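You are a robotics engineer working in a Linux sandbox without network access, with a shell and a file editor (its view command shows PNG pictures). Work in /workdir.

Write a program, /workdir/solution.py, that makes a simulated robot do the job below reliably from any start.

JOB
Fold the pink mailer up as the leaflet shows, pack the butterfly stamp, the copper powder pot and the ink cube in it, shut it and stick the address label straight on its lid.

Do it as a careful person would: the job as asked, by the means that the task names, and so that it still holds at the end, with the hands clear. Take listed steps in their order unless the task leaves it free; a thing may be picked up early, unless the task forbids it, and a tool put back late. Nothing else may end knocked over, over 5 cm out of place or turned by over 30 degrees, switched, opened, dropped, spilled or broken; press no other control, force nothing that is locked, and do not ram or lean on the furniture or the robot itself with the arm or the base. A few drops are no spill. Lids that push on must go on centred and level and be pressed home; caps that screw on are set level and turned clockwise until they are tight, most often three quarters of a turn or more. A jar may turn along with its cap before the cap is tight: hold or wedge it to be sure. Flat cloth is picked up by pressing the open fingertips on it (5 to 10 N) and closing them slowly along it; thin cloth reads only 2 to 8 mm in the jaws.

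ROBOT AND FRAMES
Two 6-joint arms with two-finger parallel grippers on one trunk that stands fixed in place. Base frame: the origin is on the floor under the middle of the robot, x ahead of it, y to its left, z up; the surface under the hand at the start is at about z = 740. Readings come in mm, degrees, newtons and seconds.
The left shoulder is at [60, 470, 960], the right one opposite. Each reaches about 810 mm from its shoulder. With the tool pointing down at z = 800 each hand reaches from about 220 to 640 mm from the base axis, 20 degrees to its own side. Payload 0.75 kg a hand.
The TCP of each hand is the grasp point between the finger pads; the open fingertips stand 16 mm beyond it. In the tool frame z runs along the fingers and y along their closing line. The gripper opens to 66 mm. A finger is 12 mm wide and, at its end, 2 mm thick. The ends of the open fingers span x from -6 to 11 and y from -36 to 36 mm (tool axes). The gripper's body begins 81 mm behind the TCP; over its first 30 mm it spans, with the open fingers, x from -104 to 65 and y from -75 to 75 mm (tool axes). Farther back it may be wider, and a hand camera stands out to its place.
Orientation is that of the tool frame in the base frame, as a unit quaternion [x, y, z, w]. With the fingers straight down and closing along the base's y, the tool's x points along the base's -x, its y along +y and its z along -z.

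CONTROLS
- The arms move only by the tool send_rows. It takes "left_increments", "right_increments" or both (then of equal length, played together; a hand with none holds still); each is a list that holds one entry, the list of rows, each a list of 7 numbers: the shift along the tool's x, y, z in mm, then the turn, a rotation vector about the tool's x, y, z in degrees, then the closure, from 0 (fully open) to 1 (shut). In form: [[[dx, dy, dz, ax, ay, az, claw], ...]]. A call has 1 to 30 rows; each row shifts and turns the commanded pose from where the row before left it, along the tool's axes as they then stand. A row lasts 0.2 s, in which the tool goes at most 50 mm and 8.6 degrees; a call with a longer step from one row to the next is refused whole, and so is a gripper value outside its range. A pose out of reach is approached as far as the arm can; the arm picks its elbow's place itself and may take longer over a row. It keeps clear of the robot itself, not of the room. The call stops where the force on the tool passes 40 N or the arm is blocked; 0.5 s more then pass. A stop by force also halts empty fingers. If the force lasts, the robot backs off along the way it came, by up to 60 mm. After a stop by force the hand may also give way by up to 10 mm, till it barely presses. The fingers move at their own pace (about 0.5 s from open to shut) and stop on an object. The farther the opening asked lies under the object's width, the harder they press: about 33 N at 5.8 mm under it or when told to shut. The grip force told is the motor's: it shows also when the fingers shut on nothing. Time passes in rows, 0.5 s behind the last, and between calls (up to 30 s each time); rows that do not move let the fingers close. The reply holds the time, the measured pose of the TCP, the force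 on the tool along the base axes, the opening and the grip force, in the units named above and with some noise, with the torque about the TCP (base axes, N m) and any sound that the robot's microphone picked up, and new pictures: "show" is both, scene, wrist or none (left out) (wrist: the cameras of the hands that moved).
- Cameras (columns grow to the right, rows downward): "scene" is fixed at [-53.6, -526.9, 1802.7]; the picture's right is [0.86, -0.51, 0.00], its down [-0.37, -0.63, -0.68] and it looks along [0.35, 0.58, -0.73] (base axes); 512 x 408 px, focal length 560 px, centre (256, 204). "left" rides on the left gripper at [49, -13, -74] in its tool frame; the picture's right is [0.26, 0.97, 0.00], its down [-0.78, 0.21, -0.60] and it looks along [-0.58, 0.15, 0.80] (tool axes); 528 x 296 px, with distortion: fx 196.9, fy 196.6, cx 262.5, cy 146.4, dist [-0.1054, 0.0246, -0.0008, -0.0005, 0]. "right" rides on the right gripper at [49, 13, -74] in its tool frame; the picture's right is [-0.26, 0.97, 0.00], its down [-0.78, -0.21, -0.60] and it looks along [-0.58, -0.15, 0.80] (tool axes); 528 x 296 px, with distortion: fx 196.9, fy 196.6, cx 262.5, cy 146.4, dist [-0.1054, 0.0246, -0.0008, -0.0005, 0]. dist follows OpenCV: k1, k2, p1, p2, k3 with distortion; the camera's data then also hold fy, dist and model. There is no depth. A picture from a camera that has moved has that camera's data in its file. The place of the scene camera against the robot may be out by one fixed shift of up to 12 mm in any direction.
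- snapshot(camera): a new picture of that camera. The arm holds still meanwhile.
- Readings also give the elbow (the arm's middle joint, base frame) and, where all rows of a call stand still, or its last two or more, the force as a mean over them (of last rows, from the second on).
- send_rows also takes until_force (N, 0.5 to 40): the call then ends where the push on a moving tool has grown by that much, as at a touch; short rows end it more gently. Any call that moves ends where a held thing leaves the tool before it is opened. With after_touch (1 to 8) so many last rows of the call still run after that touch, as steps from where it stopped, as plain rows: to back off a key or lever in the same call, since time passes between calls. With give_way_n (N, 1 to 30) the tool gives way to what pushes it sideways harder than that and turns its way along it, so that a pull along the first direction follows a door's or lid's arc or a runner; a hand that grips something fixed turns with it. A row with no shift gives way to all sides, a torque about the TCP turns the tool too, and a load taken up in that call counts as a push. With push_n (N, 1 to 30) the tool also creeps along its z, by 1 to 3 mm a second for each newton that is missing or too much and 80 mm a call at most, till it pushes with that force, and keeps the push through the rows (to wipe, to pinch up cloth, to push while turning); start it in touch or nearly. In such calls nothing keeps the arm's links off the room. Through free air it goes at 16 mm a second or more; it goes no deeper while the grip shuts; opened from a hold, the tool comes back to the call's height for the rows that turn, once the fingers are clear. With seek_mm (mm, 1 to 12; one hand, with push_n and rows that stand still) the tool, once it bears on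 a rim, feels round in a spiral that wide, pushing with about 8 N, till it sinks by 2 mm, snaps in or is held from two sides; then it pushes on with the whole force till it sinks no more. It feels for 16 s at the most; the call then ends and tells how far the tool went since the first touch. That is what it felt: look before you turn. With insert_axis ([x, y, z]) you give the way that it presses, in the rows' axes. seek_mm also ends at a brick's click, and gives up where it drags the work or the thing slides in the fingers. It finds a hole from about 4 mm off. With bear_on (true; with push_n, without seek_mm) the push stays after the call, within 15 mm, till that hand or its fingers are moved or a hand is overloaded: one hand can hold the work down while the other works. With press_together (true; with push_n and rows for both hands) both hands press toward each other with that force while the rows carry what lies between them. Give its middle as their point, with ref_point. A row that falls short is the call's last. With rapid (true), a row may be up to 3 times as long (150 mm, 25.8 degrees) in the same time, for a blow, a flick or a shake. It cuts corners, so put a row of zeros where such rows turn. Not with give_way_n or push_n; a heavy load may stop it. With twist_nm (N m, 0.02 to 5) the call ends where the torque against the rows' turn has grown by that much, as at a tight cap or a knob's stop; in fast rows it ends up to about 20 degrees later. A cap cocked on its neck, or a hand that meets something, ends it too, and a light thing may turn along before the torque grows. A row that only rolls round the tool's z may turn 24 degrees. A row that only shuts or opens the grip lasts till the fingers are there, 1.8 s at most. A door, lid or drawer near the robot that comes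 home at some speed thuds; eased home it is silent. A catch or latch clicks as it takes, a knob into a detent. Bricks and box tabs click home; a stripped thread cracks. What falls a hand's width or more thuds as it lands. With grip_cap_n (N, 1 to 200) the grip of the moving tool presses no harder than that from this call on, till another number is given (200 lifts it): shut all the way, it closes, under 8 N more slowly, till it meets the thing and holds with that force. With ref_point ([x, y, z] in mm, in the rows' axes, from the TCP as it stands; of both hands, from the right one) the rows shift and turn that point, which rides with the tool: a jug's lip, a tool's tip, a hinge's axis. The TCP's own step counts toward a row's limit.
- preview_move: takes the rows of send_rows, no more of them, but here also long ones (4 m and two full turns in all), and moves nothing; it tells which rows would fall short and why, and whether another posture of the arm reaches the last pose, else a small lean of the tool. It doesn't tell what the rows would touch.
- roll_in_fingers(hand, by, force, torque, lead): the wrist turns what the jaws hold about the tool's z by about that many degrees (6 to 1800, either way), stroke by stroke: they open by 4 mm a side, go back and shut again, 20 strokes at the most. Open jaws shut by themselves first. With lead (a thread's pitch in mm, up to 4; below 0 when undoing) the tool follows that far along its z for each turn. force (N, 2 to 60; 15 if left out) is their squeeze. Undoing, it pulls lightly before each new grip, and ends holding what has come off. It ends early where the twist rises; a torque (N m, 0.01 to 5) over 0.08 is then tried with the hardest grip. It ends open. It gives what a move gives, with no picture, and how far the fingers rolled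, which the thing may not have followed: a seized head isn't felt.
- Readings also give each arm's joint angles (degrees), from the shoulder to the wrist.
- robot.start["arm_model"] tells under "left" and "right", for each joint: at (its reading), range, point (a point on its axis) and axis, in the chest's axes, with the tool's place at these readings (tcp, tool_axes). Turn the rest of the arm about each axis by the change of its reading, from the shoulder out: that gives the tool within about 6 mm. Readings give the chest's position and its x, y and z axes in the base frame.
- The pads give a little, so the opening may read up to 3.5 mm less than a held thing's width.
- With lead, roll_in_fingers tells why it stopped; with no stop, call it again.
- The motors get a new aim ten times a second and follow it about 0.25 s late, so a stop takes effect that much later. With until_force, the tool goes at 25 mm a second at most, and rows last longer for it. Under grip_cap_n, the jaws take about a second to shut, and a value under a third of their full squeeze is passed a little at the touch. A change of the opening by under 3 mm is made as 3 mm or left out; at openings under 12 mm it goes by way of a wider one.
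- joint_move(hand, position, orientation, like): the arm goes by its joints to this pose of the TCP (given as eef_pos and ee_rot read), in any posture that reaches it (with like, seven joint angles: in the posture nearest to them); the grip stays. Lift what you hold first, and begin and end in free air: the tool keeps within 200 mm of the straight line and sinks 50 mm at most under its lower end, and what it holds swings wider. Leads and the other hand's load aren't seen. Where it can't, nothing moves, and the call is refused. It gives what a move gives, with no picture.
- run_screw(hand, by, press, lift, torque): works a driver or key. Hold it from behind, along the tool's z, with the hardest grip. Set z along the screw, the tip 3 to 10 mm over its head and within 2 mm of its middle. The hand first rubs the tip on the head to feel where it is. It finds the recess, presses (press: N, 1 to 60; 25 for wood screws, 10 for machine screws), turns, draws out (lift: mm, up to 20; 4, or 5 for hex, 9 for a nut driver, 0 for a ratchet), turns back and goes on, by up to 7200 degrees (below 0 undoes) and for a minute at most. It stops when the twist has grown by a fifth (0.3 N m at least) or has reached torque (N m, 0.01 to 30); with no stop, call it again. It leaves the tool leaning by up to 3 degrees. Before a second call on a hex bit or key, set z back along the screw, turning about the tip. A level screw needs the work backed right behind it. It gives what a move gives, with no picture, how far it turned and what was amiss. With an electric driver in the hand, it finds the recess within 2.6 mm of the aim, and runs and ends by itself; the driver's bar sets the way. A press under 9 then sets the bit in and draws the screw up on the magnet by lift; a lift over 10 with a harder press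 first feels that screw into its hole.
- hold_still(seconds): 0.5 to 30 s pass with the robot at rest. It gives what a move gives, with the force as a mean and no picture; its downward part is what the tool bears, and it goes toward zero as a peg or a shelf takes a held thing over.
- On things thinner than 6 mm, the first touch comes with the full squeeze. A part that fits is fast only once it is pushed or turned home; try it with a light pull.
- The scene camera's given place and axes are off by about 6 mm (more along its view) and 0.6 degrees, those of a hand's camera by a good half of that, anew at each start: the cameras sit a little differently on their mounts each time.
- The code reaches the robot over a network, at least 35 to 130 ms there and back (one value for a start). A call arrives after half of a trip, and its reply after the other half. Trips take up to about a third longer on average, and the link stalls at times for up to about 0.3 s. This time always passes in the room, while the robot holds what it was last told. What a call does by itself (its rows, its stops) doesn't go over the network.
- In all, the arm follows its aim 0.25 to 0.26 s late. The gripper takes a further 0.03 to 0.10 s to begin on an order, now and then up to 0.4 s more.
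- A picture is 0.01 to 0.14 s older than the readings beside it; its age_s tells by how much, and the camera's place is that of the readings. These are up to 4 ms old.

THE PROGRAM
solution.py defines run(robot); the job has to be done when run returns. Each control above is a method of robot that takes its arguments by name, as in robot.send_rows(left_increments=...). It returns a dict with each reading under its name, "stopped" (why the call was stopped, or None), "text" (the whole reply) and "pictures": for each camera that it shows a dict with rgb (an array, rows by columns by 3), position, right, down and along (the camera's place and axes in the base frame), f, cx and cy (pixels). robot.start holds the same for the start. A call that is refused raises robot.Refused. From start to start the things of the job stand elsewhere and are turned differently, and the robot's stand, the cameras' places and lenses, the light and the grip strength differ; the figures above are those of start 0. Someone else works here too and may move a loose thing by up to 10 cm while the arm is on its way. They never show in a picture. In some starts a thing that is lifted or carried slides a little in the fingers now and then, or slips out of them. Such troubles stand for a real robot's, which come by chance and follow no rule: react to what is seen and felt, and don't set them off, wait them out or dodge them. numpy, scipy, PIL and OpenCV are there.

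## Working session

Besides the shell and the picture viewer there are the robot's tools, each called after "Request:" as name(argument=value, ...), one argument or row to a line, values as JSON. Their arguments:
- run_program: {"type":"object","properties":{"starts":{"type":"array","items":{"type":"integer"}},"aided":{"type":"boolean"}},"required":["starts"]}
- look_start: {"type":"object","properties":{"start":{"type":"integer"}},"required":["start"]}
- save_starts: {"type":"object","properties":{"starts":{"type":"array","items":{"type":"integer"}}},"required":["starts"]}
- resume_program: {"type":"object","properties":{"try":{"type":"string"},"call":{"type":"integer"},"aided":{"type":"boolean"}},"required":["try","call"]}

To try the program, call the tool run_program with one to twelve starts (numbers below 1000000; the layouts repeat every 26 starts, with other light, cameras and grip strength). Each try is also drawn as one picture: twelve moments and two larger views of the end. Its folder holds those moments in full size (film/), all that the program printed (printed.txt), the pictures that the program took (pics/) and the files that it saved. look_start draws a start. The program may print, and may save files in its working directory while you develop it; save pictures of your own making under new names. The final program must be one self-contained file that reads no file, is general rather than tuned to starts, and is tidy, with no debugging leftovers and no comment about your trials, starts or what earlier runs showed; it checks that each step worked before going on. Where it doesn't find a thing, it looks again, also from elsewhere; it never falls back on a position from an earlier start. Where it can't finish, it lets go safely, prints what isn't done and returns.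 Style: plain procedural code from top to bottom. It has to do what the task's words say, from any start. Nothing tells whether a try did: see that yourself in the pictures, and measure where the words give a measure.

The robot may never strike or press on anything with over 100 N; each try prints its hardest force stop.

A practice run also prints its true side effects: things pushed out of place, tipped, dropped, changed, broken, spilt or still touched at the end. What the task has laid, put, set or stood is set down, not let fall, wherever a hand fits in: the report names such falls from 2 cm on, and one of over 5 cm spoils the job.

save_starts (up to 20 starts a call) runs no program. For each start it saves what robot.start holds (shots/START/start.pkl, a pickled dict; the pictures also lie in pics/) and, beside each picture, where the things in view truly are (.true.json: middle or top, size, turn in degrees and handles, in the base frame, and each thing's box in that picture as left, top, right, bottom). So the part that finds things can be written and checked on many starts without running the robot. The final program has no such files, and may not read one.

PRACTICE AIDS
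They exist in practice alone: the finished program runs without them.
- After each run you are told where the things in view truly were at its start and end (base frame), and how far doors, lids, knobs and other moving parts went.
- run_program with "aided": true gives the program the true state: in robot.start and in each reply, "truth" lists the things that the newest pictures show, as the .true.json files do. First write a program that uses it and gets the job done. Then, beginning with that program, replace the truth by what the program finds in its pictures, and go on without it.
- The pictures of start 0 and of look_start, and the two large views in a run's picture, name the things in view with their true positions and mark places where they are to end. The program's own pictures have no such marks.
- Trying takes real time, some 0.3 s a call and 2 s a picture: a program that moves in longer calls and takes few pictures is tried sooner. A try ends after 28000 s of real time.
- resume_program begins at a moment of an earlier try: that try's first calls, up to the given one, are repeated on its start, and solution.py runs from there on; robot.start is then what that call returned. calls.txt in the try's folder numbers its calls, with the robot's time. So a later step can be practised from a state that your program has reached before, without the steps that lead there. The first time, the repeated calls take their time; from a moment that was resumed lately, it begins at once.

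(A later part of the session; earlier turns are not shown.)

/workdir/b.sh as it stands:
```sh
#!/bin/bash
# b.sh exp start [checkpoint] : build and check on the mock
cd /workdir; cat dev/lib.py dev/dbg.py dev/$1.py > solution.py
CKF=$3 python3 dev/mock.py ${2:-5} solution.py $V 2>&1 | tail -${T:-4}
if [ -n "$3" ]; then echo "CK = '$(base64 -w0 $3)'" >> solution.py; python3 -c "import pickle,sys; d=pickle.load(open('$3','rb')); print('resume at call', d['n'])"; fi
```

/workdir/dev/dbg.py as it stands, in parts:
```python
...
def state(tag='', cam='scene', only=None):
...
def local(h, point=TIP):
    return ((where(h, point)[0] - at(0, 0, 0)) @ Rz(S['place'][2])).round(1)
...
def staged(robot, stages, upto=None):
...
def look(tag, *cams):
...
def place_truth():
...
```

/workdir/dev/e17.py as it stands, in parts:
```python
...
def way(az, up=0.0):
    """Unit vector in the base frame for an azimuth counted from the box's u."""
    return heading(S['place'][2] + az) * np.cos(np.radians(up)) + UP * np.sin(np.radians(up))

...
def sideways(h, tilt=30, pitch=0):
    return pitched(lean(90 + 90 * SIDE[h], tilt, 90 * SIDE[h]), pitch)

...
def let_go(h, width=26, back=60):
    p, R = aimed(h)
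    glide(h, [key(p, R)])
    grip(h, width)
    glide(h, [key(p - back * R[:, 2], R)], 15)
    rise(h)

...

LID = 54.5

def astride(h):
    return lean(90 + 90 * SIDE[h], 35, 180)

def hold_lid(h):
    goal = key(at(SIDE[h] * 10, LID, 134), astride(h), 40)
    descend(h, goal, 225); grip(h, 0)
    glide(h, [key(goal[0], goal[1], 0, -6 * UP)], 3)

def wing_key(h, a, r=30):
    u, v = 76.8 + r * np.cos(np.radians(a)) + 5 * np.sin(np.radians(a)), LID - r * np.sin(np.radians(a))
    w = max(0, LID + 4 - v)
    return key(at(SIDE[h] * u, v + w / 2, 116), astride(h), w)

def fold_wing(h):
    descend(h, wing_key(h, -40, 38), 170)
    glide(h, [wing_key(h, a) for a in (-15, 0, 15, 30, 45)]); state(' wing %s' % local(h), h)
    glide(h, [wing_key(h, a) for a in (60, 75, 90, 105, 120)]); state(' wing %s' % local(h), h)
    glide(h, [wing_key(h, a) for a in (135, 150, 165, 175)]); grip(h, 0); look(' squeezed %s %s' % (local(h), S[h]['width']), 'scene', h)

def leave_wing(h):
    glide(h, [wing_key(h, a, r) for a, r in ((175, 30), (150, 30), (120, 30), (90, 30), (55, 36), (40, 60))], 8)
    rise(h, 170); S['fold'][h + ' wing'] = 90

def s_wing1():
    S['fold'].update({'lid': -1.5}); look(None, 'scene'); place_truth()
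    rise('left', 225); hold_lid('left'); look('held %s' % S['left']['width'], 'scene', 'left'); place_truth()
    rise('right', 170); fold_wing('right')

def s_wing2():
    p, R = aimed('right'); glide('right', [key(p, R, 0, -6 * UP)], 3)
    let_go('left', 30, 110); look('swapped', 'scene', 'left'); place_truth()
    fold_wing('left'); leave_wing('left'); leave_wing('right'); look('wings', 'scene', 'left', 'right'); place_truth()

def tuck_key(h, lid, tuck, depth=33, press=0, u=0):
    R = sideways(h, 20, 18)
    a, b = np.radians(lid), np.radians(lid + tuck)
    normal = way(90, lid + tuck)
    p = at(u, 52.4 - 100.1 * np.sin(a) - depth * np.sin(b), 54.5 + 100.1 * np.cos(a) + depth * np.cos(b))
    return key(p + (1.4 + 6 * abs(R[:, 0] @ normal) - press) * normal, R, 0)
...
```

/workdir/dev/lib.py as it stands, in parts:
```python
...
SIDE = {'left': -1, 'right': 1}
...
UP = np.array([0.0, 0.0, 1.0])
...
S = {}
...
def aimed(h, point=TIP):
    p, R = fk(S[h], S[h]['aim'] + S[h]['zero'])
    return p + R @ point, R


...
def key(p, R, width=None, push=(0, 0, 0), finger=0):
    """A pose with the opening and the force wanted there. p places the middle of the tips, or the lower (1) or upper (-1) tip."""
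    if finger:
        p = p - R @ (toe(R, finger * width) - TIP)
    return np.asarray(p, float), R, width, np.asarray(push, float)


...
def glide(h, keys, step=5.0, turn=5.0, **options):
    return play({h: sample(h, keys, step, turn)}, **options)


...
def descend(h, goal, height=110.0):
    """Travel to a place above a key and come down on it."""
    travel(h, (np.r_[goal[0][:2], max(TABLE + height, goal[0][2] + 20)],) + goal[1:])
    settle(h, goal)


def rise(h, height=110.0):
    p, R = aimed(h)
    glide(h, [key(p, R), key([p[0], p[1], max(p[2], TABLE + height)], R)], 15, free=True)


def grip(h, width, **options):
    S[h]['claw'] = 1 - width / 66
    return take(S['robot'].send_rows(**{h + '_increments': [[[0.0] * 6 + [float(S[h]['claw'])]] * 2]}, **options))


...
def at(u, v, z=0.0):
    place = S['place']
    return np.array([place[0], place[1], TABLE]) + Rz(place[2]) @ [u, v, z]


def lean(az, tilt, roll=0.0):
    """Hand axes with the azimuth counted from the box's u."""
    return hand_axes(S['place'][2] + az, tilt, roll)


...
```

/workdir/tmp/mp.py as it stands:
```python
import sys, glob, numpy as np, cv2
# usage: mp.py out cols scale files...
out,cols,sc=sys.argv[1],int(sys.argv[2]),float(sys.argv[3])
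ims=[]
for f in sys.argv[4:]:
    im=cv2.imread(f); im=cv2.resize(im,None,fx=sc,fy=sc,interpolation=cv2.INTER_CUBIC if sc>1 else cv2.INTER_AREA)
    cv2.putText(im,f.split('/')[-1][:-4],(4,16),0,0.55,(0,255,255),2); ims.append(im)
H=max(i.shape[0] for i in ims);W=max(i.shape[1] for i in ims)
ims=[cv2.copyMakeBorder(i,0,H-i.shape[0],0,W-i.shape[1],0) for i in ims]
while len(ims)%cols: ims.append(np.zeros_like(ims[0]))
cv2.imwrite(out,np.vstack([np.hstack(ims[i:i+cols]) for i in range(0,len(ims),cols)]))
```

View /workdir/tmp/m.png

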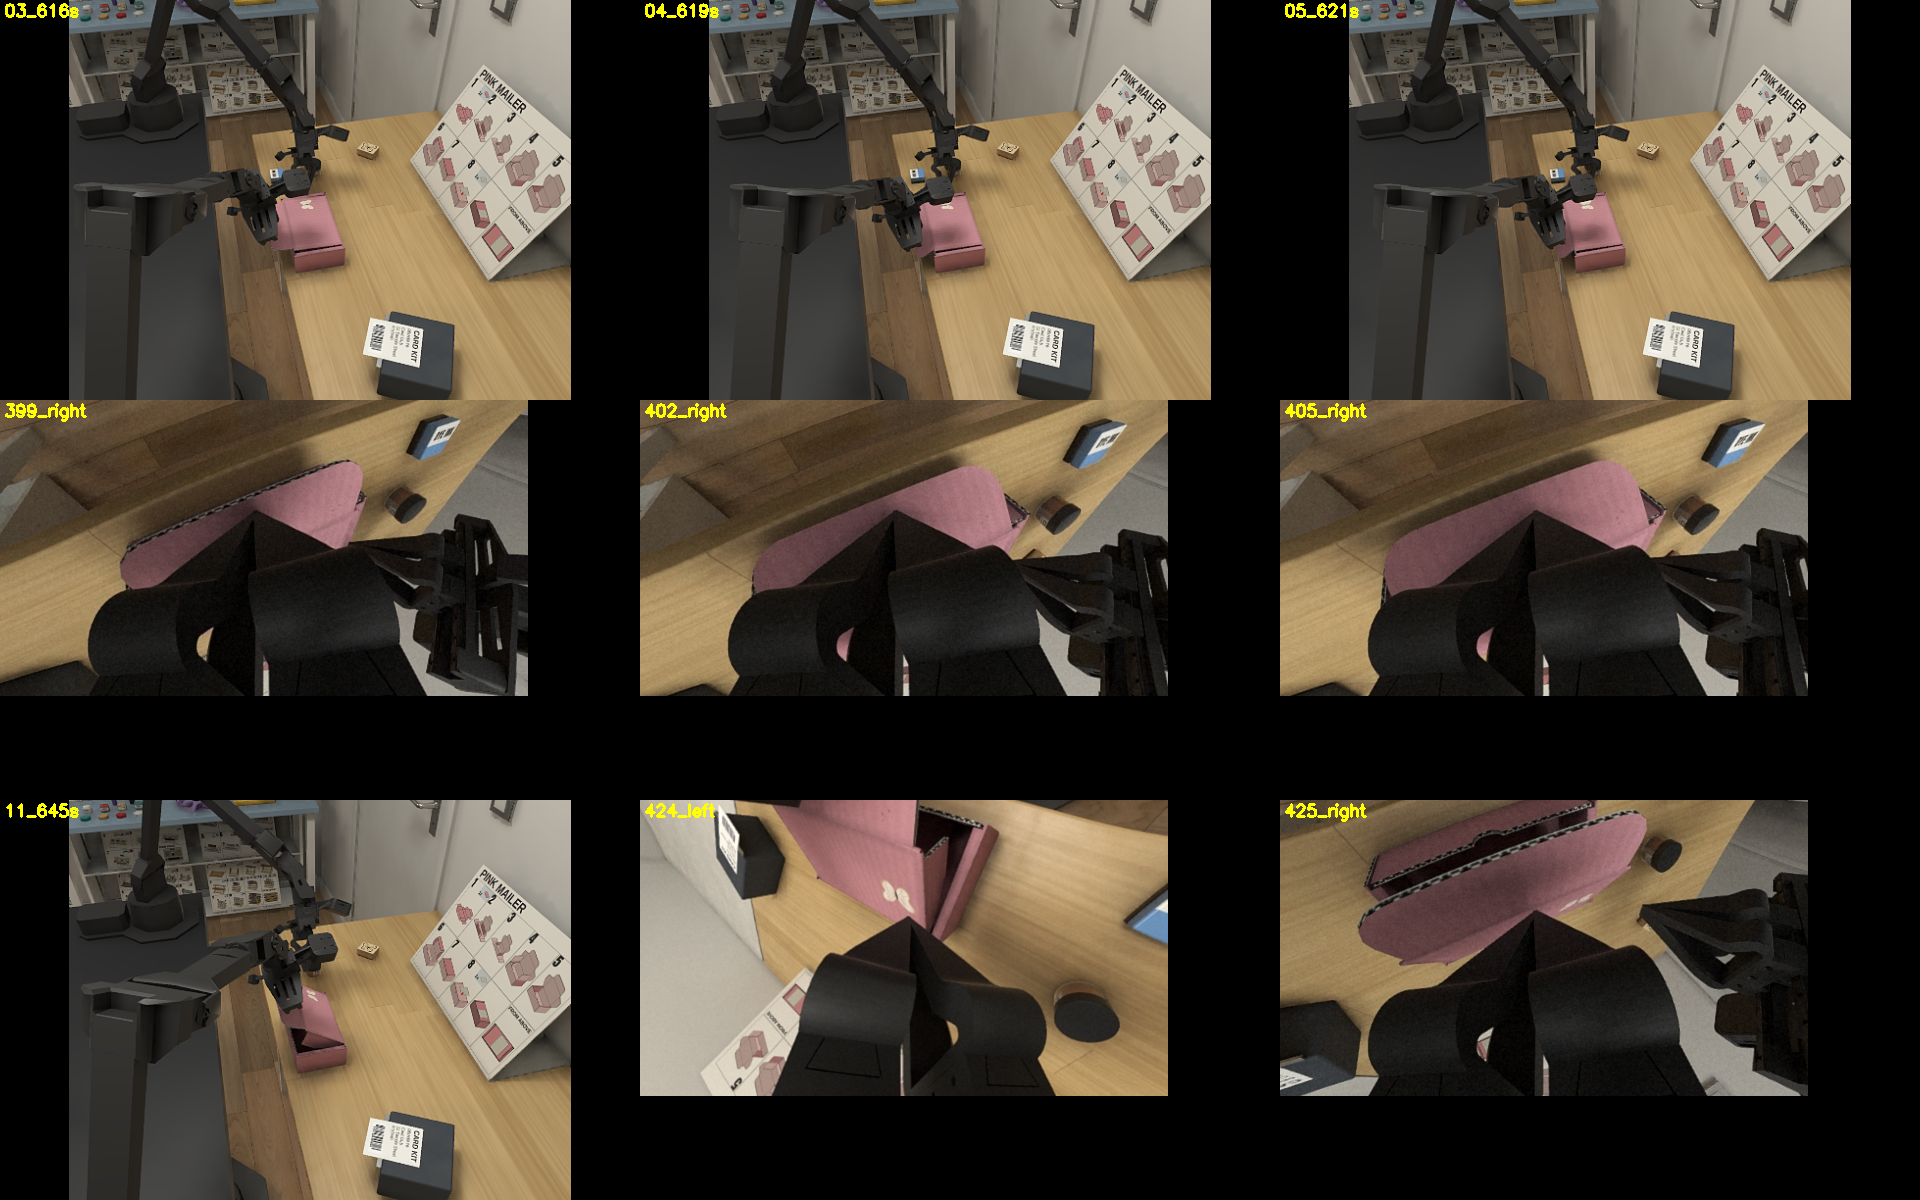

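```bash
cd /workdir && python3 - <<'E'
s=open('dev/e17.py').read()
i=s.index('LID = 54.5')
s=s[:i]+'''LID = 54.5

def astride(h, tilt=35):
    return lean(90 + 90 * SIDE[h], tilt, 180)

def hold_lid(h):
    goal = key(at(SIDE[h] * 10, LID, 134), astride(h), 40)
    descend(h, goal, 225); grip(h, 0)
    glide(h, [key(goal[0], goal[1], 0, -6 * UP)], 3)

def wing_key(h, a, r=30):
    u, v = 76.8 + r * np.cos(np.radians(a)) + 5 * np.sin(np.radians(a)), LID - r * np.sin(np.radians(a))
    w = max(0, LID + 4 - v)
    return key(at(SIDE[h] * u, v + w / 2, 114), astride(h, 50 if h == 'left' else 35), w)

def fold_wing(h):
    descend(h, wing_key(h, -40, 38), 170)
    glide(h, [wing_key(h, a) for a in (-15, 0, 15, 30, 45, 60, 75, 90, 105, 120, 135, 150, 165, 175)]); grip(h, 0); look(' squeezed %s %s' % (local(h), S[h]['width']), 'scene', h)

def leave_wing(h):
    glide(h, [wing_key(h, a, r) for a, r in ((175, 30), (150, 30), (120, 30), (90, 30), (55, 36), (40, 60))], 8)
    rise(h, 170); S['fold'][h + ' wing'] = 90

def s_wing1():
    S['fold'].update({'lid': -1.5}); look(None, 'scene'); place_truth()
    rise('right', 225); hold_lid('right'); look('held %s' % S['right']['width'], 'scene', 'right'); place_truth()
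    rise('left', 170); fold_wing('left')

def s_wing2():
    p, R = aimed('left'); glide('left', [key(p, R, 0, -6 * UP)], 3)
    let_go('right', 30, 110); look('swapped', 'scene', 'right'); place_truth()
    fold_wing('right'); leave_wing('right'); look('wings', 'scene', 'left', 'right'); place_truth()

def s_tuck():
    h = 'right'
    def over(a, r=36):
        return key(at(0, LID - r * np.sin(np.radians(a)) + 3 * np.cos(np.radians(a)), 154.6 + r * np.cos(np.radians(a)) + 4 * np.sin(np.radians(a))), astride(h), 0)
    rise(h, 225); descend(h, over(-35, 42), 225)
    for part in ((-15, 0, 15, 30, 45, 60), (75, 90, 105), (118, 130)):
        glide(h, [over(a) for a in part]); state(' tuck %s' % local(h))
    glide(h, [over(a, r) for a, r in ((100, 36), (70, 38), (40, 42), (20, 70))], 8); S['fold']['tuck'] = 60
    leave_wing('left'); look('tucked', 'scene', 'left', 'right'); place_truth()

def tuck_key(h, lid, tuck, depth=33, press=0, u=-10):
    R = sideways(h, 20, 18)
    a, b = np.radians(lid), np.radians(lid + tuck)
    normal = way(90, lid + tuck)
    p = at(u, 52.4 - 100.1 * np.sin(a) - depth * np.sin(b), 54.5 + 100.1 * np.cos(a) + depth * np.cos(b))
    return key(p + (1.4 + 6 * abs(R[:, 0] @ normal) - press) * normal, R, 0)

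def s_close():
    h = 'right'
    R = sideways('left', 35)
    descend('left', key(at(-86, 5, 68), R, 0), 130); glide('left', [key(at(-86, 5, 56), R), key(at(-86, 5, 56), R, 0, -20 * UP)], 3)
    look('pinned', 'scene', 'left'); place_truth()
    descend(h, tuck_key(h, -5, 55, 36), 220)
    for part in ([(a, 60 + a / 3, 36) for a in range(0, 46, 9)], [(48, 90, 35, 5), (48, 102, 34, 8)], [(48, 113, 32, 11)], [(56, 113, 31, 11), (64, 112, 30, 11)], [(74, 110, 27, 10)]):
        glide(h, [tuck_key(h, *k) for k in part], 4); look(' lid %s %s' % (local(h), S['reply'][h + '_wrist_force']), 'scene', h)
    glide(h, [tuck_key(h, 74, 107, 26, -14), tuck_key(h, 74, 107, -30, -14)], 6); look(' free', 'scene', h)
    R = aimed(h)[1]
    glide(h, [key(at(0, -28, 115), R), key(at(0, -32, 80), R), key(at(0, -34, 56), R)], 5); look(' down %s' % local(h), 'scene', h)
    glide(h, [key(at(0, -34, 55), R, 0, -10 * UP)], 3); look(' pressed %s' % local(h), 'scene', h)
    rise(h, 130); rise('left', 130); look('shut', 'scene', 'left', 'right')

def run(robot):
    staged(robot, [s_known, s_right, s_left, s_raise, s_front, s_front2, s_ears, s_bump, s_hold, s_side, s_roll, s_swap, s_side2, s_roll2, s_wing1, s_wing2, s_tuck, s_close])
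'''
open('dev/e18.py','w').write(s)
E
T=30 ./b.sh e18 5 runs/051_start5/ck_s_roll2.pkl
```

```text
CLOSE 1 right {'other': 6} ['rise', 's_wing1']
CLOSE 4 right {'lid': -5, 'tuck': -13} ['grip', 'hold_lid', 's_wing1']
CLOSE 5 right {'tuck': -12} ['hold_lid', 's_wing1']
CLOSE 9 left {'lid': -6, 'tuck': 1, 'left wing': -10} ['fold_wing', 's_wing1']
CLOSE 10 left {'lid': -8, 'tuck': 1, 'left wing': -13} ['grip', 'fold_wing', 's_wing1']
CLOSE 11 left {'lid': -8, 'tuck': -2, 'left wing': -11} ['s_wing2']
CLOSE 12 right {'tuck': -13} ['let_go', 's_wing2']
CLOSE 14 right {'tuck': 1} ['let_go', 's_wing2']
CLOSE 18 right {'lid': -4, 'tuck': -4, 'right wing': -5} ['fold_wing', 's_wing2']
CLOSE 19 right {'lid': -7, 'tuck': -4, 'right wing': -8} ['grip', 'fold_wing', 's_wing2']
CLOSE 20 right {'lid': 1, 'tuck': 0} ['leave_wing', 's_wing2']
CLOSE 24 right {'tuck': -1} ['settle', 'descend', 's_tuck']
CLOSE 27 right {'tuck': -3} ['s_tuck']
CLOSE 29 left {'lid': -7, 'tuck': 1, 'left wing': -11} ['leave_wing', 's_tuck']
CLOSE 33 left {'left wing': 3} ['s_close']
CLOSE 40 right {'tuck': -10} ['s_close']
CLOSE 41 right {'tuck': -12} ['s_close']
CLOSE 42 right {'tuck': -3} ['s_close']
CLOSE 43 right {'tuck': -17} ['s_close']
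CLOSE 44 right {'tuck': -16} ['s_close']
CLOSE 45 right {'tuck': -16} ['rise', 's_close']
calls 46 pics 39 t 630
resume at call 290
```

Request:
resume_program(
  try="051_start5",
  call=290,
  aided=true,
)

```text
start 5: the program ran to its end; ended at 645 s after 90 calls; force stops 0; side effects: none; picture: runs/054_start5/film.png
truly, at the start (base frame, mm): pink mailer middle [389.0, 17.0, 741.0], turned -90.0 degrees; butterfly stamp middle [602.0, 315.0, 752.0], turned -46.0 degrees; pink mailer inside top [393.0, 17.0, 743.0], turned -90.0 degrees; copper powder pot middle [434.0, 269.0, 758.0], turned 44.0 degrees; ink cube middle [339.0, 267.0, 750.0], turned 86.0 degrees; address label middle [443.0, -284.0, 815.0], turned -119.0 degrees; pink mailer left inner wall middle [388.0, 190.0, 741.0], turned to 0.0 degrees (shut 90.0, open 0.0); pink mailer left wall top middle [388.0, 161.0, 741.0], turned to -0.0 degrees (shut 90.0, open 0.0); pink mailer left outer wall middle [388.0, 132.0, 741.0], turned to -0.0 degrees (shut 90.0, open 0.0); pink mailer left back ear middle [465.0, 124.0, 741.0], turned to 0.0 degrees (shut 90.0, open 0.0); pink mailer left front ear middle [312.0, 123.0, 741.0], turned to -0.0 degrees (shut 90.0, open 0.0); pink mailer front wall middle [311.0, 16.0, 741.0], turned to 0.0 degrees (shut 90.0, open 0.0); pink mailer right front ear middle [313.0, -91.0, 741.0], turned to -0.0 degrees (shut 90.0, open 0.0); pink mailer left lid wing middle [543.0, 114.0, 741.0], turned to 0.0 degrees (shut 90.0, open 0.0); pink mailer right outer wall middle [390.0, -98.0, 741.0], turned to -0.0 degrees (shut 90.0, open 0.0); pink mailer right wall top middle [390.0, -128.0, 741.0], turned to -0.0 degrees (shut 90.0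, open 0.0)
truly, at the end (base frame, mm): pink mailer middle [379.0, 26.0, 741.0], turned -84.0 degrees; butterfly stamp middle [602.0, 315.0, 752.0], turned -46.0 degrees; pink mailer inside top [383.0, 26.0, 743.0], turned -84.0 degrees; copper powder pot middle [434.0, 269.0, 758.0], turned 44.0 degrees; ink cube middle [339.0, 267.0, 750.0], turned 86.0 degrees; address label middle [443.0, -284.0, 815.0], turned -119.0 degrees; pink mailer left lid wing middle [402.0, 101.0, 845.0], turned to 103.4 degrees (shut 90.0, open 0.0); pink mailer tuck flap middle [410.0, 29.0, 907.0], turned to 53.8 degrees (shut 90.0, open 0.0); pink mailer left wall top middle [369.0, 110.0, 794.0], turned to 90.9 degrees (shut 90.0, open 0.0); pink mailer lid middle [429.0, 31.0, 844.0], turned to 0.2 degrees (shut 90.0, open 0.0); pink mailer right lid wing middle [418.0, -46.0, 845.0], turned to 94.6 degrees (shut 90.0, open 0.0); pink mailer left outer wall middle [369.0, 114.0, 768.0], turned to 89.5 degrees (shut 90.0, open 0.0); pink mailer left inner wall middle [370.0, 107.0, 769.0], turned to 88.3 degrees (shut 90.0, open 0.0); pink mailer left front ear middle [340.0, 107.0, 767.0], turned to 89.4 degrees (shut 90.0, open 0.0); pink mailer front wall middle [327.0, 20.0, 768.0], turned to 89.5 degrees (shut 90.0, open 0.0); pink mailer right wall top middle [388.0, -59.0, 794.0], turned to 94.4 degrees (shut 90.0, open 0.0)
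truly, parts that move: pink mailer left inner wall turns from 90 (shut) to 0 (open) degrees: 0 at the start, 0 to 88.3 on the way, 88.3 at the end; pink mailer left wall top turns from 90 (shut) to 0 (open) degrees: -0 at the start, -0 to 91 on the way, 90.9 at the end; pink mailer left outer wall turns from 90 (shut) to 0 (open) degrees: -0 at the start, -0 to 89.5 on the way, 89.5 at the end; pink mailer left back ear turns from 90 (shut) to 0 (open) degrees: 0 at the start, 0 to 0 on the way, 0 at the end; pink mailer left front ear turns from 90 (shut) to 0 (open) degrees: -0 at the start, -0 to 89.4 on the way, 89.4 at the end; pink mailer front wall turns from 90 (shut) to 0 (open) degrees: 0 at the start, 0 to 89.5 on the way, 89.5 at the end; pink mailer right front ear turns from 90 (shut) to 0 (open) degrees: -0 at the start, -0 to 89.4 on the way, 89.4 at the end; pink mailer left lid wing turns from 90 (shut) to 0 (open) degrees: 0 at the start, 0 to 172 on the way, 103.4 at the end
 Lwing=172 Ltop=91 Lin=88 Lout=90 B=90 Rtop=94 Rin=85 Rout=90 F=89
== s_wing1 done, call 306
[550s] swapped [368.0, 29.0, 742.0] y-87.0 t0 Lwing=172 Ltop=91 Lin=88 Lout=90 B=90 F=89 Rtop=94 Rout=90 Rin=85
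[560s]  squeezed [ 48.   53.5 113.1] 6.2 [370.0, 28.0, 742.0] y-85.0 t0 Rwing=172 Ltop=91 Rtop=94 Lin=88 Lout=90 Rin=85 Rout=90 B=90 F=89
[566s] wings [370.0, 28.0, 742.0] y-85.0 t0 Lwing=172 Ltop=91 Rwing=95 Lout=90 B=90 Rtop=94 F=89 Rout=90 Lin=88 Lfe=89
== s_wing2 done, call 324
[578s]  tuck [  2.6  33.2 187. ] [371.0, 27.0, 742.0] y-85.0 t1 Lwing=172 tuck=26 lid=5 Ltop=91 Lin=88 Lout=90 B=90 Rwing=95 Lfe=89 F=89 Rtop=94 Rin=85 Rout=90
[580s]  tuck [  0.6  28.2 169.3] [371.0, 27.0, 742.0] y-85.0 t0 tuck=59 lid=5 Ltop=91 Rwing=95 Lin=88 Lout=90 B=90 Lfe=89 Rtop=94 F=89 Rin=85 Rout=90
[582s]  tuck [ -1.   29.5 153.8] [372.0, 27.0, 742.0] y-85.0 t0 tuck=106 lid=3 Ltop=91 Rwing=95 Lin=88 Lout=90 B=90 Lfe=89 Rtop=94 F=89 Rin=85
[591s] tucked [378.0, 27.0, 741.0] y-83.0 t0 tuck=54 Lwing=104 lid=1 Ltop=91 Rwing=95 Lout=90 Lin=88 Lfe=89 Rtop=94 B=90 Rin=85 F=90
== s_tuck done, call 341
[602s] pinned [378.0, 26.0, 742.0] y-84.0 t0 Ltop=91 Lout=90 Lin=88 Lwing=104 tuck=54 lid=1 B=90 F=90 Rwing=95 Rtop=94 Lfe=89
[619s]  lid [-11.2 -49.3 115.4] [2.1, 3.0, 3.8] [378.0, 26.0, 742.0] y-84.0 t0 Ltop=91 Lout=90 Lin=88 Lwing=103 Lfe=89 tuck=54 F=90 B=91 Rwing=95
[621s]  lid [-10.9 -35.3  96. ] [-6.1, -9.3, 2.1] [378.0, 26.0, 742.0] y-84.0 t0 Ltop=91 Lout=90 Lin=88 Lwing=103 Lfe=89 F=90 tuck=54 Rwing=95 B=91
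[623s]  lid [-10.9 -26.1  95.9] [-6.8, -10.9, 0.9] [378.0, 26.0, 742.0] y-84.0 t0 Ltop=91 Lout=90 Lin=88 Lwing=103 Lfe=89 tuck=54 F=90 Rwing=95 Rtop=94
[625s]  lid [-11.  -34.5  73.7] [2.8, 2.5, 3.7] [378.0, 26.0, 742.0] y-84.0 t0 Ltop=91 Lout=90 Lin=88 Lwing=103 Lfe=89 F=90 Rtop=94 tuck=54 B=91
[627s]  lid [-11.3 -37.6  61.8] [1.9, 2.3, 3.2] [378.0, 26.0, 742.0] y-84.0 t0 Ltop=91 Lout=90 Lin=88 Lwing=103 F=90 Lfe=89 Rtop=94 B=91 Rfe=89 Rin=85
[630s]  free [378.0, 26.0, 742.0] y-84.0 t0 Ltop=91 Lout=90 Lin=88 Lwing=103 Lfe=89 F=90 tuck=54 B=91 Rwing=95
[635s]  down [ -1.2 -32.5  62. ] [379.0, 26.0, 742.0] y-84.0 t0 Ltop=91 Lout=90 Lin=88 Lwing=103 F=90 Lfe=89 Rtop=94 Rin=85 B=91 Rfe=89
[637s]  pressed [  5.5 -37.6  45. ] [379.0, 26.0, 741.0] y-84.0 t0 Ltop=91 F=90 Lout=89 Lin=88 Lwing=103 Lfe=89 Rfe=89 Rtop=94 Rin=85 Rout=90 B=90
[644s] shut [379.0, 26.0, 741.0] y-84.0 t0 Lwing=103 tuck=54 Ltop=91 Rwing=95 Lout=90 Lin=88 Lfe=89 F=90 Rtop=94
== s_close done, call 380
```

```bash
cd /workdir
python3 - <<'E'
s=open('dev/e18.py').read()
i=s.index('def s_close'); j=s.index('def run(')
s=s[:i]+'''def lid_key(h, lid, r=88, press=0, u=-10):
    R = sideways(h, 20, np.interp(lid, (0, 60), (0, 18)))
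    normal = way(90, lid)
    p = at(u, 52.4 - r * np.sin(np.radians(lid)), 54.5 + r * np.cos(np.radians(lid)))
    return key(p + (1.4 + 6 * abs(R[:, 0] @ normal) - press) * normal, R, 0)

def s_lid():
    h = 'right'
    R = sideways('left', 35)
    descend('left', key(at(-86, 5, 68), R, 0), 130); glide('left', [key(at(-86, 5, 56), R), key(at(-86, 5, 56), R, 0, -20 * UP)], 3)
    look('pinned', 'scene', 'left'); place_truth()
    descend(h, lid_key(h, -8), 220)
    glide(h, [lid_key(h, a, 88, 3) for a in range(0, 81, 10)], 7); look(' lid %s' % local(h), 'scene', h)
    glide(h, [lid_key(h, a, 90, p) for a, p in ((65, 0), (50, 0), (40, -8))] + [tuck_key(h, 42, 50, 5, -14), tuck_key(h, 44, 50, 33, -10)], 8); look(' back %s' % local(h), 'scene', h)

def s_close():
    h = 'right'
    for part in ([(48, 55, 33, 2), (56, 62, 33, 3)], [(57, 80, 33, 5)], [(56, 98, 33, 8)], [(55, 113, 32, 11)], [(64, 112, 30, 11)], [(74, 110, 27, 10)]):
        glide(h, [tuck_key(h, *k) for k in part], 4); look(' lid %s %s' % (local(h), S['reply'][h + '_wrist_force']), 'scene', h)
    glide(h, [tuck_key(h, 74, 107, 26, -14), tuck_key(h, 74, 107, -30, -14)], 6); look(' free', 'scene', h)
    R = aimed(h)[1]
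    glide(h, [key(at(0, -28, 115), R), key(at(0, -32, 80), R), key(at(0, -34, 56), R)], 5); look(' down %s' % local(h), 'scene', h)
    glide(h, [key(at(0, -34, 55), R, 0, -10 * UP)], 3); look(' pressed %s' % local(h), 'scene', h)
    rise(h, 130); rise('left', 130); look('shut', 'scene', 'left', 'right')

'''+s[j:].replace('s_tuck, s_close','s_tuck, s_lid, s_close')
open('dev/e18.py','w').write(s)
E
T=3 ./b.sh e18 5 runs/054_start5/ck_s_tuck.pkl
```

```text
  File "solution.py", line 261, in posture
    raise Failed('the %s hand cannot reach %s %s' % (h, np.round(p), np.degrees(q)))
sol.Failed: the right hand cannot reach [449.  44. 960.] [47.7 54.2 22.9 14.5 89.3 42.3]
resume at call 341
```

Request:
resume_program(
  try="054_start5",
  call=341,
  aided=true,
)

```text
start 5: the program crashed; ended at 602 s after 6 calls; force stops 0; side effects: kit box left roll is still touched; picture: runs/055_start5/film.png
truly, at the start (base frame, mm): pink mailer middle [389.0, 17.0, 741.0], turned -90.0 degrees; butterfly stamp middle [602.0, 315.0, 752.0], turned -46.0 degrees; pink mailer inside top [393.0, 17.0, 743.0], turned -90.0 degrees; copper powder pot middle [434.0, 269.0, 758.0], turned 44.0 degrees; ink cube middle [339.0, 267.0, 750.0], turned 86.0 degrees; address label middle [443.0, -284.0, 815.0], turned -119.0 degrees; pink mailer left inner wall middle [388.0, 190.0, 741.0], turned to 0.0 degrees (shut 90.0, open 0.0); pink mailer left wall top middle [388.0, 161.0, 741.0], turned to -0.0 degrees (shut 90.0, open 0.0); pink mailer left outer wall middle [388.0, 132.0, 741.0], turned to -0.0 degrees (shut 90.0, open 0.0); pink mailer left back ear middle [465.0, 124.0, 741.0], turned to 0.0 degrees (shut 90.0, open 0.0); pink mailer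 left front ear middle [312.0, 123.0, 741.0], turned to -0.0 degrees (shut 90.0, open 0.0); pink mailer front wall middle [311.0, 16.0, 741.0], turned to 0.0 degrees (shut 90.0, open 0.0); pink mailer right front ear middle [313.0, -91.0, 741.0], turned to -0.0 degrees (shut 90.0, open 0.0); pink mailer left lid wing middle [543.0, 114.0, 741.0], turned to 0.0 degrees (shut 90.0, open 0.0); pink mailer right outer wall middle [390.0, -98.0, 741.0], turned to -0.0 degrees (shut 90.0, open 0.0); pink mailer right wall top middle [390.0, -128.0, 741.0], turned to -0.0 degrees (shut 90.0, open 0.0)
truly, at the end (base frame, mm): pink mailer middle [378.0, 27.0, 742.0], turned -83.0 degrees; butterfly stamp middle [602.0, 315.0, 752.0], turned -46.0 degrees; pink mailer inside top [382.0, 27.0, 743.0], turned -83.0 degrees; copper powder pot middle [434.0, 269.0, 758.0], turned 44.0 degrees; ink cube middle [339.0, 267.0, 750.0], turned 86.0 degrees; address label middle [443.0, -284.0, 815.0], turned -119.0 degrees; pink mailer left wall top middle [368.0, 111.0, 794.0], turned to 91.0 degrees (shut 90.0, open 0.0); pink mailer left outer wall middle [367.0, 115.0, 768.0], turned to 89.4 degrees (shut 90.0, open 0.0); pink mailer left inner wall middle [368.0, 108.0, 769.0], turned to 88.2 degrees (shut 90.0, open 0.0); pink mailer left lid wing middle [401.0, 103.0, 845.0], turned to 103.5 degrees (shut 90.0, open 0.0); pink mailer left front ear middle [339.0, 108.0, 767.0], turned to 89.4 degrees (shut 90.0, open 0.0); pink mailer tuck flap middle [409.0, 31.0, 908.0], turned to 53.7 degrees (shut 90.0, open 0.0); pink mailer lid middle [428.0, 33.0, 845.0], turned to 0.7 degrees (shut 90.0, open 0.0); pink mailer back wall middle [429.0, 33.0, 768.0], turned to 90.1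 degrees (shut 90.0, open 0.0); pink mailer front wall middle [326.0, 21.0, 768.0], turned to 89.5 degrees (shut 90.0, open 0.0); pink mailer right lid wing middle [418.0, -44.0, 845.0], turned to 94.7 degrees (shut 90.0, open 0.0)
truly, parts that move: pink mailer left inner wall turns from 90 (shut) to 0 (open) degrees: 0 at the start, 0 to 88.3 on the way, 88.2 at the end; pink mailer left wall top turns from 90 (shut) to 0 (open) degrees: -0 at the start, -0 to 91 on the way, 91 at the end; pink mailer left outer wall turns from 90 (shut) to 0 (open) degrees: -0 at the start, -0 to 89.5 on the way, 89.4 at the end; pink mailer left back ear turns from 90 (shut) to 0 (open) degrees: 0 at the start, 0 to 0 on the way, 0 at the end; pink mailer left front ear turns from 90 (shut) to 0 (open) degrees: -0 at the start, -0 to 89.4 on the way, 89.4 at the end; pink mailer front wall turns from 90 (shut) to 0 (open) degrees: 0 at the start, 0 to 89.5 on the way, 89.5 at the end; pink mailer right front ear turns from 90 (shut) to 0 (open) degrees: -0 at the start, -0 to 89.4 on the way, 89.4 at the end; pink mailer left lid wing turns from 90 (shut) to 0 (open) degrees: 0 at the start, 0 to 172 on the way, 103.5 at the end
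[602s] pinned [378.0, 27.0, 742.0] y-83.0 t0 Ltop=91 Lout=89 Lin=88 Lwing=104 tuck=54 lid=1 B=90 F=90 Rwing=95 Rtop=94 Lfe=89
Traceback (most recent call last):
  File "solution.py", line 960, in run
    staged(robot, [s_known, s_right, s_left, s_raise, s_front, s_front2, s_ears, s_bump, s_hold, s_side, s_roll, s_swap, s_side2, s_roll2, s_wing1, s_wing2, s_tuck, s_lid, s_close])
    ~~~~~~^^^^^^^^^^^^^^^^^^^^^^^^^^^^^^^^^^^^^^^^^^^^^^^^^^^^^^^^^^^^^^^^^^^^^^^^^^^^^^^^^^^^^^^^^^^^^^^^^^^^^^^^^^^^^^^^^^^^^^^^^^^^^^^^^^^^^^^^^^^^^^^^^^^^^^^^^^^^^^^^^^^^^^^^^^^
  File "solution.py", line 628, in staged
    f()
    ~^^
  File "solution.py", line 945, in s_lid
    descend(h, lid_key(h, -8), 220)
    ~~~~~~~^^^^^^^^^^^^^^^^^^^^^^^^
  File "solution.py", line 296, in descend
    travel(h, (np.r_[goal[0][:2], max(TABLE + height, goal[0][2] + 20)],) + goal[1:])
    ~~~~~~^^^^^^^^^^^^^^^^^^^^^^^^^^^^^^^^^^^^^^^^^^^^^^^^^^^^^^^^^^^^^^^^^^^^^^^^^^^
  File "solution.py", line 269, in travel
    q0, q1, p0 = arm['aim'] + arm['zero'], posture(h, p, R), aimed(h)[0]
                                           ~~~~~~~^^^^^^^^^
  File "solution.py", line 261, in posture
    raise Failed('the %s hand cannot reach %s %s' % (h, np.round(p), np.degrees(q)))
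<run_path>.Failed: the right hand cannot reach [449.  44. 960.] [47.7 54.2 22.9 14.5 89.3 42.3]
```

```bash
cd /workdir && sed -i 's/R = sideways(h, 20, np.interp(lid, (0, 60), (0, 18)))/R = sideways(h, np.interp(lid, (0, 60), (35, 20)), np.interp(lid, (0, 60), (0, 18)))/' dev/e18.py && T=13 ./b.sh e18 5 runs/054_start5/ck_s_tuck.pkl
```

```text
CLOSE 3 left {'left wing': 2} ['s_lid']
CLOSE 6 right {'lid': 2, 'tuck': 2} ['settle', 'descend', 's_lid']
CLOSE 7 right {'tuck': -11} ['s_lid']
CLOSE 8 right {'tuck': 3} ['s_lid']
CLOSE 12 right {'tuck': 1} ['s_close']
CLOSE 13 right {'tuck': -10} ['s_close']
CLOSE 14 right {'tuck': -13} ['s_close']
CLOSE 15 right {'tuck': -3} ['s_close']
CLOSE 16 right {'tuck': -17} ['s_close']
CLOSE 17 right {'tuck': -17} ['s_close']
CLOSE 18 right {'tuck': -17} ['rise', 's_close']
calls 19 pics 27 t 644
resume at call 341
```

Request:
resume_program(
  try="054_start5",
  call=341,
  aided=true,
)

```text
start 5: the program ran to its end; ended at 647 s after 45 calls; force stops 0; side effects: kit box flap is still touched; picture: runs/056_start5/film.png
truly, at the start (base frame, mm): pink mailer middle [389.0, 17.0, 741.0], turned -90.0 degrees; butterfly stamp middle [602.0, 315.0, 752.0], turned -46.0 degrees; pink mailer inside top [393.0, 17.0, 743.0], turned -90.0 degrees; copper powder pot middle [434.0, 269.0, 758.0], turned 44.0 degrees; ink cube middle [339.0, 267.0, 750.0], turned 86.0 degrees; address label middle [443.0, -284.0, 815.0], turned -119.0 degrees; pink mailer left inner wall middle [388.0, 190.0, 741.0], turned to 0.0 degrees (shut 90.0, open 0.0); pink mailer left wall top middle [388.0, 161.0, 741.0], turned to -0.0 degrees (shut 90.0, open 0.0); pink mailer left outer wall middle [388.0, 132.0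, 741.0], turned to -0.0 degrees (shut 90.0, open 0.0); pink mailer left back ear middle [465.0, 124.0, 741.0], turned to 0.0 degrees (shut 90.0, open 0.0); pink mailer left front ear middle [312.0, 123.0, 741.0], turned to -0.0 degrees (shut 90.0, open 0.0); pink mailer front wall middle [311.0, 16.0, 741.0], turned to 0.0 degrees (shut 90.0, open 0.0); pink mailer right front ear middle [313.0, -91.0, 741.0], turned to -0.0 degrees (shut 90.0, open 0.0); pink mailer left lid wing middle [543.0, 114.0, 741.0], turned to 0.0 degrees (shut 90.0, open 0.0); pink mailer right outer wall middle [390.0, -98.0, 741.0], turned to -0.0 degrees (shut 90.0, open 0.0); pink mailer right wall top middle [390.0, -128.0, 741.0], turned to -0.0 degrees (shut 90.0, open 0.0)
truly, at the end (base frame, mm): pink mailer middle [381.0, 26.0, 742.0], turned -82.0 degrees; butterfly stamp middle [602.0, 315.0, 752.0], turned -46.0 degrees; pink mailer inside top [385.0, 27.0, 743.0], turned -82.0 degrees; copper powder pot middle [434.0, 269.0, 758.0], turned 44.0 degrees; ink cube middle [339.0, 267.0, 750.0], turned 86.0 degrees; address label middle [443.0, -284.0, 815.0], turned -119.0 degrees; pink mailer tuck flap middle [371.0, 25.0, 885.0], turned to 67.1 degrees (shut 90.0, open 0.0); pink mailer left lid wing middle [386.0, 100.0, 833.0], turned to 103.3 degrees (shut 90.0, open 0.0); pink mailer left wall top middle [370.0, 111.0, 795.0], turned to 94.7 degrees (shut 90.0, open 0.0); pink mailer lid middle [413.0, 31.0, 840.0], turned to 25.6 degrees (shut 90.0, open 0.0); pink mailer right lid wing middle [407.0, -46.0, 833.0], turned to 94.6 degrees (shut 90.0, open 0.0); pink mailer left outer wall middle [369.0, 114.0, 769.0], turned to 89.5 degrees (shut 90.0, open 0.0);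 pink mailer left inner wall middle [370.0, 107.0, 769.0], turned to 84.5 degrees (shut 90.0, open 0.0); pink mailer front wall middle [330.0, 19.0, 769.0], turned to 89.5 degrees (shut 90.0, open 0.0); pink mailer right wall top middle [394.0, -58.0, 795.0], turned to 94.4 degrees (shut 90.0, open 0.0); pink mailer right front ear middle [364.0, -62.0, 768.0], turned to 89.4 degrees (shut 90.0, open 0.0)
truly, parts that move: pink mailer left inner wall turns from 90 (shut) to 0 (open) degrees: 0 at the start, 0 to 88.3 on the way, 84.5 at the end; pink mailer left wall top turns from 90 (shut) to 0 (open) degrees: -0 at the start, -0 to 95 on the way, 94.7 at the end; pink mailer left outer wall turns from 90 (shut) to 0 (open) degrees: -0 at the start, -0 to 89.5 on the way, 89.5 at the end; pink mailer left back ear turns from 90 (shut) to 0 (open) degrees: 0 at the start, 0 to 0 on the way, 0 at the end; pink mailer left front ear turns from 90 (shut) to 0 (open) degrees: -0 at the start, -0 to 89.4 on the way, 89.4 at the end; pink mailer front wall turns from 90 (shut) to 0 (open) degrees: 0 at the start, 0 to 89.5 on the way, 89.5 at the end; pink mailer right front ear turns from 90 (shut) to 0 (open) degrees: -0 at the start, -0 to 89.4 on the way, 89.4 at the end; pink mailer left lid wing turns from 90 (shut) to 0 (open) degrees: 0 at the start, 0 to 103.6 on the way, 103.3 at the end
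[602s] pinned [378.0, 26.0, 742.0] y-83.0 t0 Ltop=95 Lout=90 Lin=85 Lwing=104 tuck=54 lid=1 B=90 F=90 Rwing=95 Rtop=94 Lfe=89
[613s]  lid [-10.6 -33.1  78.2] [378.0, 26.0, 741.0] y-83.0 t0 Ltop=95 Lwing=103 Lout=90 Lin=84 tuck=54 lid=76 Lfe=89 F=90 Rwing=95 Rtop=94
[618s]  back [ -9.1 -52.5 136.5] [378.0, 26.0, 742.0] y-83.0 t0 Ltop=95 Lwing=103 tuck=54 Lout=90 Lin=84 Lfe=89 lid=40 B=91 F=90 Rwing=95
== s_lid done, call 354
[621s]  lid [-11.2 -61.8 101.1] [0.0, 1.8, 4.9] [378.0, 26.0, 742.0] y-83.0 t0 Ltop=95 tuck=66 Lwing=103 Lout=90 Lin=84 Lfe=89 lid=51 F=90 B=91 Rwing=95
[622s]  lid [-11.4 -56.8  89.8] [-8.6, -12.0, 3.8] [378.0, 26.0, 742.0] y-83.0 t0 tuck=84 Ltop=95 Lwing=103 Lout=90 Lin=84 Lfe=89 lid=54 F=90 Rwing=95 B=90
[624s]  lid [-12.6 -49.2  84.9] [-9.1, -9.7, 3.6] [378.0, 26.0, 741.0] y-83.0 t0 tuck=100 Ltop=95 Lwing=103 Lout=90 Lin=84 Lfe=89 lid=54 F=90 Rwing=95 B=90
[626s]  lid [-12.9 -37.3  84.6] [-9.3, -11.2, 3.3] [378.0, 26.0, 741.0] y-83.0 t0 Ltop=95 tuck=115 Lwing=103 Lout=90 Lin=84 Lfe=89 lid=40 F=90 Rwing=95 Rtop=94
[627s]  lid [-13.1 -39.2  73.7] [-0.4, 3.3, 3.9] [378.0, 26.0, 741.0] y-83.0 t0 Ltop=95 tuck=117 Lwing=103 Lout=90 Lin=84 Lfe=89 lid=47 F=90 Rwing=95 Rtop=94
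[629s]  lid [-12.8 -42.5  61.9] [0.3, 2.4, 4.3] [378.0, 26.0, 741.0] y-83.0 t0 Ltop=95 tuck=116 Lwing=103 Lout=90 Lin=84 F=90 Lfe=89 lid=55 Rwing=95 Rtop=94
[633s]  free [378.0, 26.0, 742.0] y-83.0 t0 Ltop=95 Lwing=103 tuck=66 Lout=90 Lin=84 Lfe=89 lid=39 F=90 B=90 Rwing=95
[638s]  down [ -3.2 -40.5  60.4] [378.0, 26.0, 742.0] y-83.0 t0 Ltop=95 tuck=117 Lwing=103 Lout=90 Lin=84 F=90 Lfe=89 lid=55 Rwing=95 Rtop=94
[639s]  pressed [  0.7 -46.3  46.1] [379.0, 26.0, 741.0] y-83.0 t0 Ltop=95 Lwing=103 tuck=112 F=90 Lout=90 Lin=84 Lfe=89 lid=61 Rwing=95 Rtop=94
[647s] shut [381.0, 26.0, 742.0] y-82.0 t1 tuck=67 Lwing=103 Ltop=95 lid=26 Rwing=95 Lout=90 Lin=84 Lfe=89 F=90 Rtop=94 Rfe=89
== s_close done, call 386
```

```bash
cd /workdir && ls runs/056_start5/pics | grep png | tr '\n' ' '; python3 tmp/mp.py tmp/m.png 3 1.0 $(ls runs/056_start5/pics/*_right.png | sed -n 2,10p)
```

```text
391_right.png 395_scene.png 396_left.png 400_scene.png 401_right.png 403_scene.png 404_right.png 406_scene.png 407_right.png 409_scene.png 410_right.png 412_scene.png 413_right.png 415_scene.png 416_right.png 418_scene.png 419_right.png 421_scene.png 422_right.png 424_scene.png 425_right.png 427_scene.png 428_right.png 430_scene.png 431_right.png 434_scene.png 435_left.png 436_right.png 
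```

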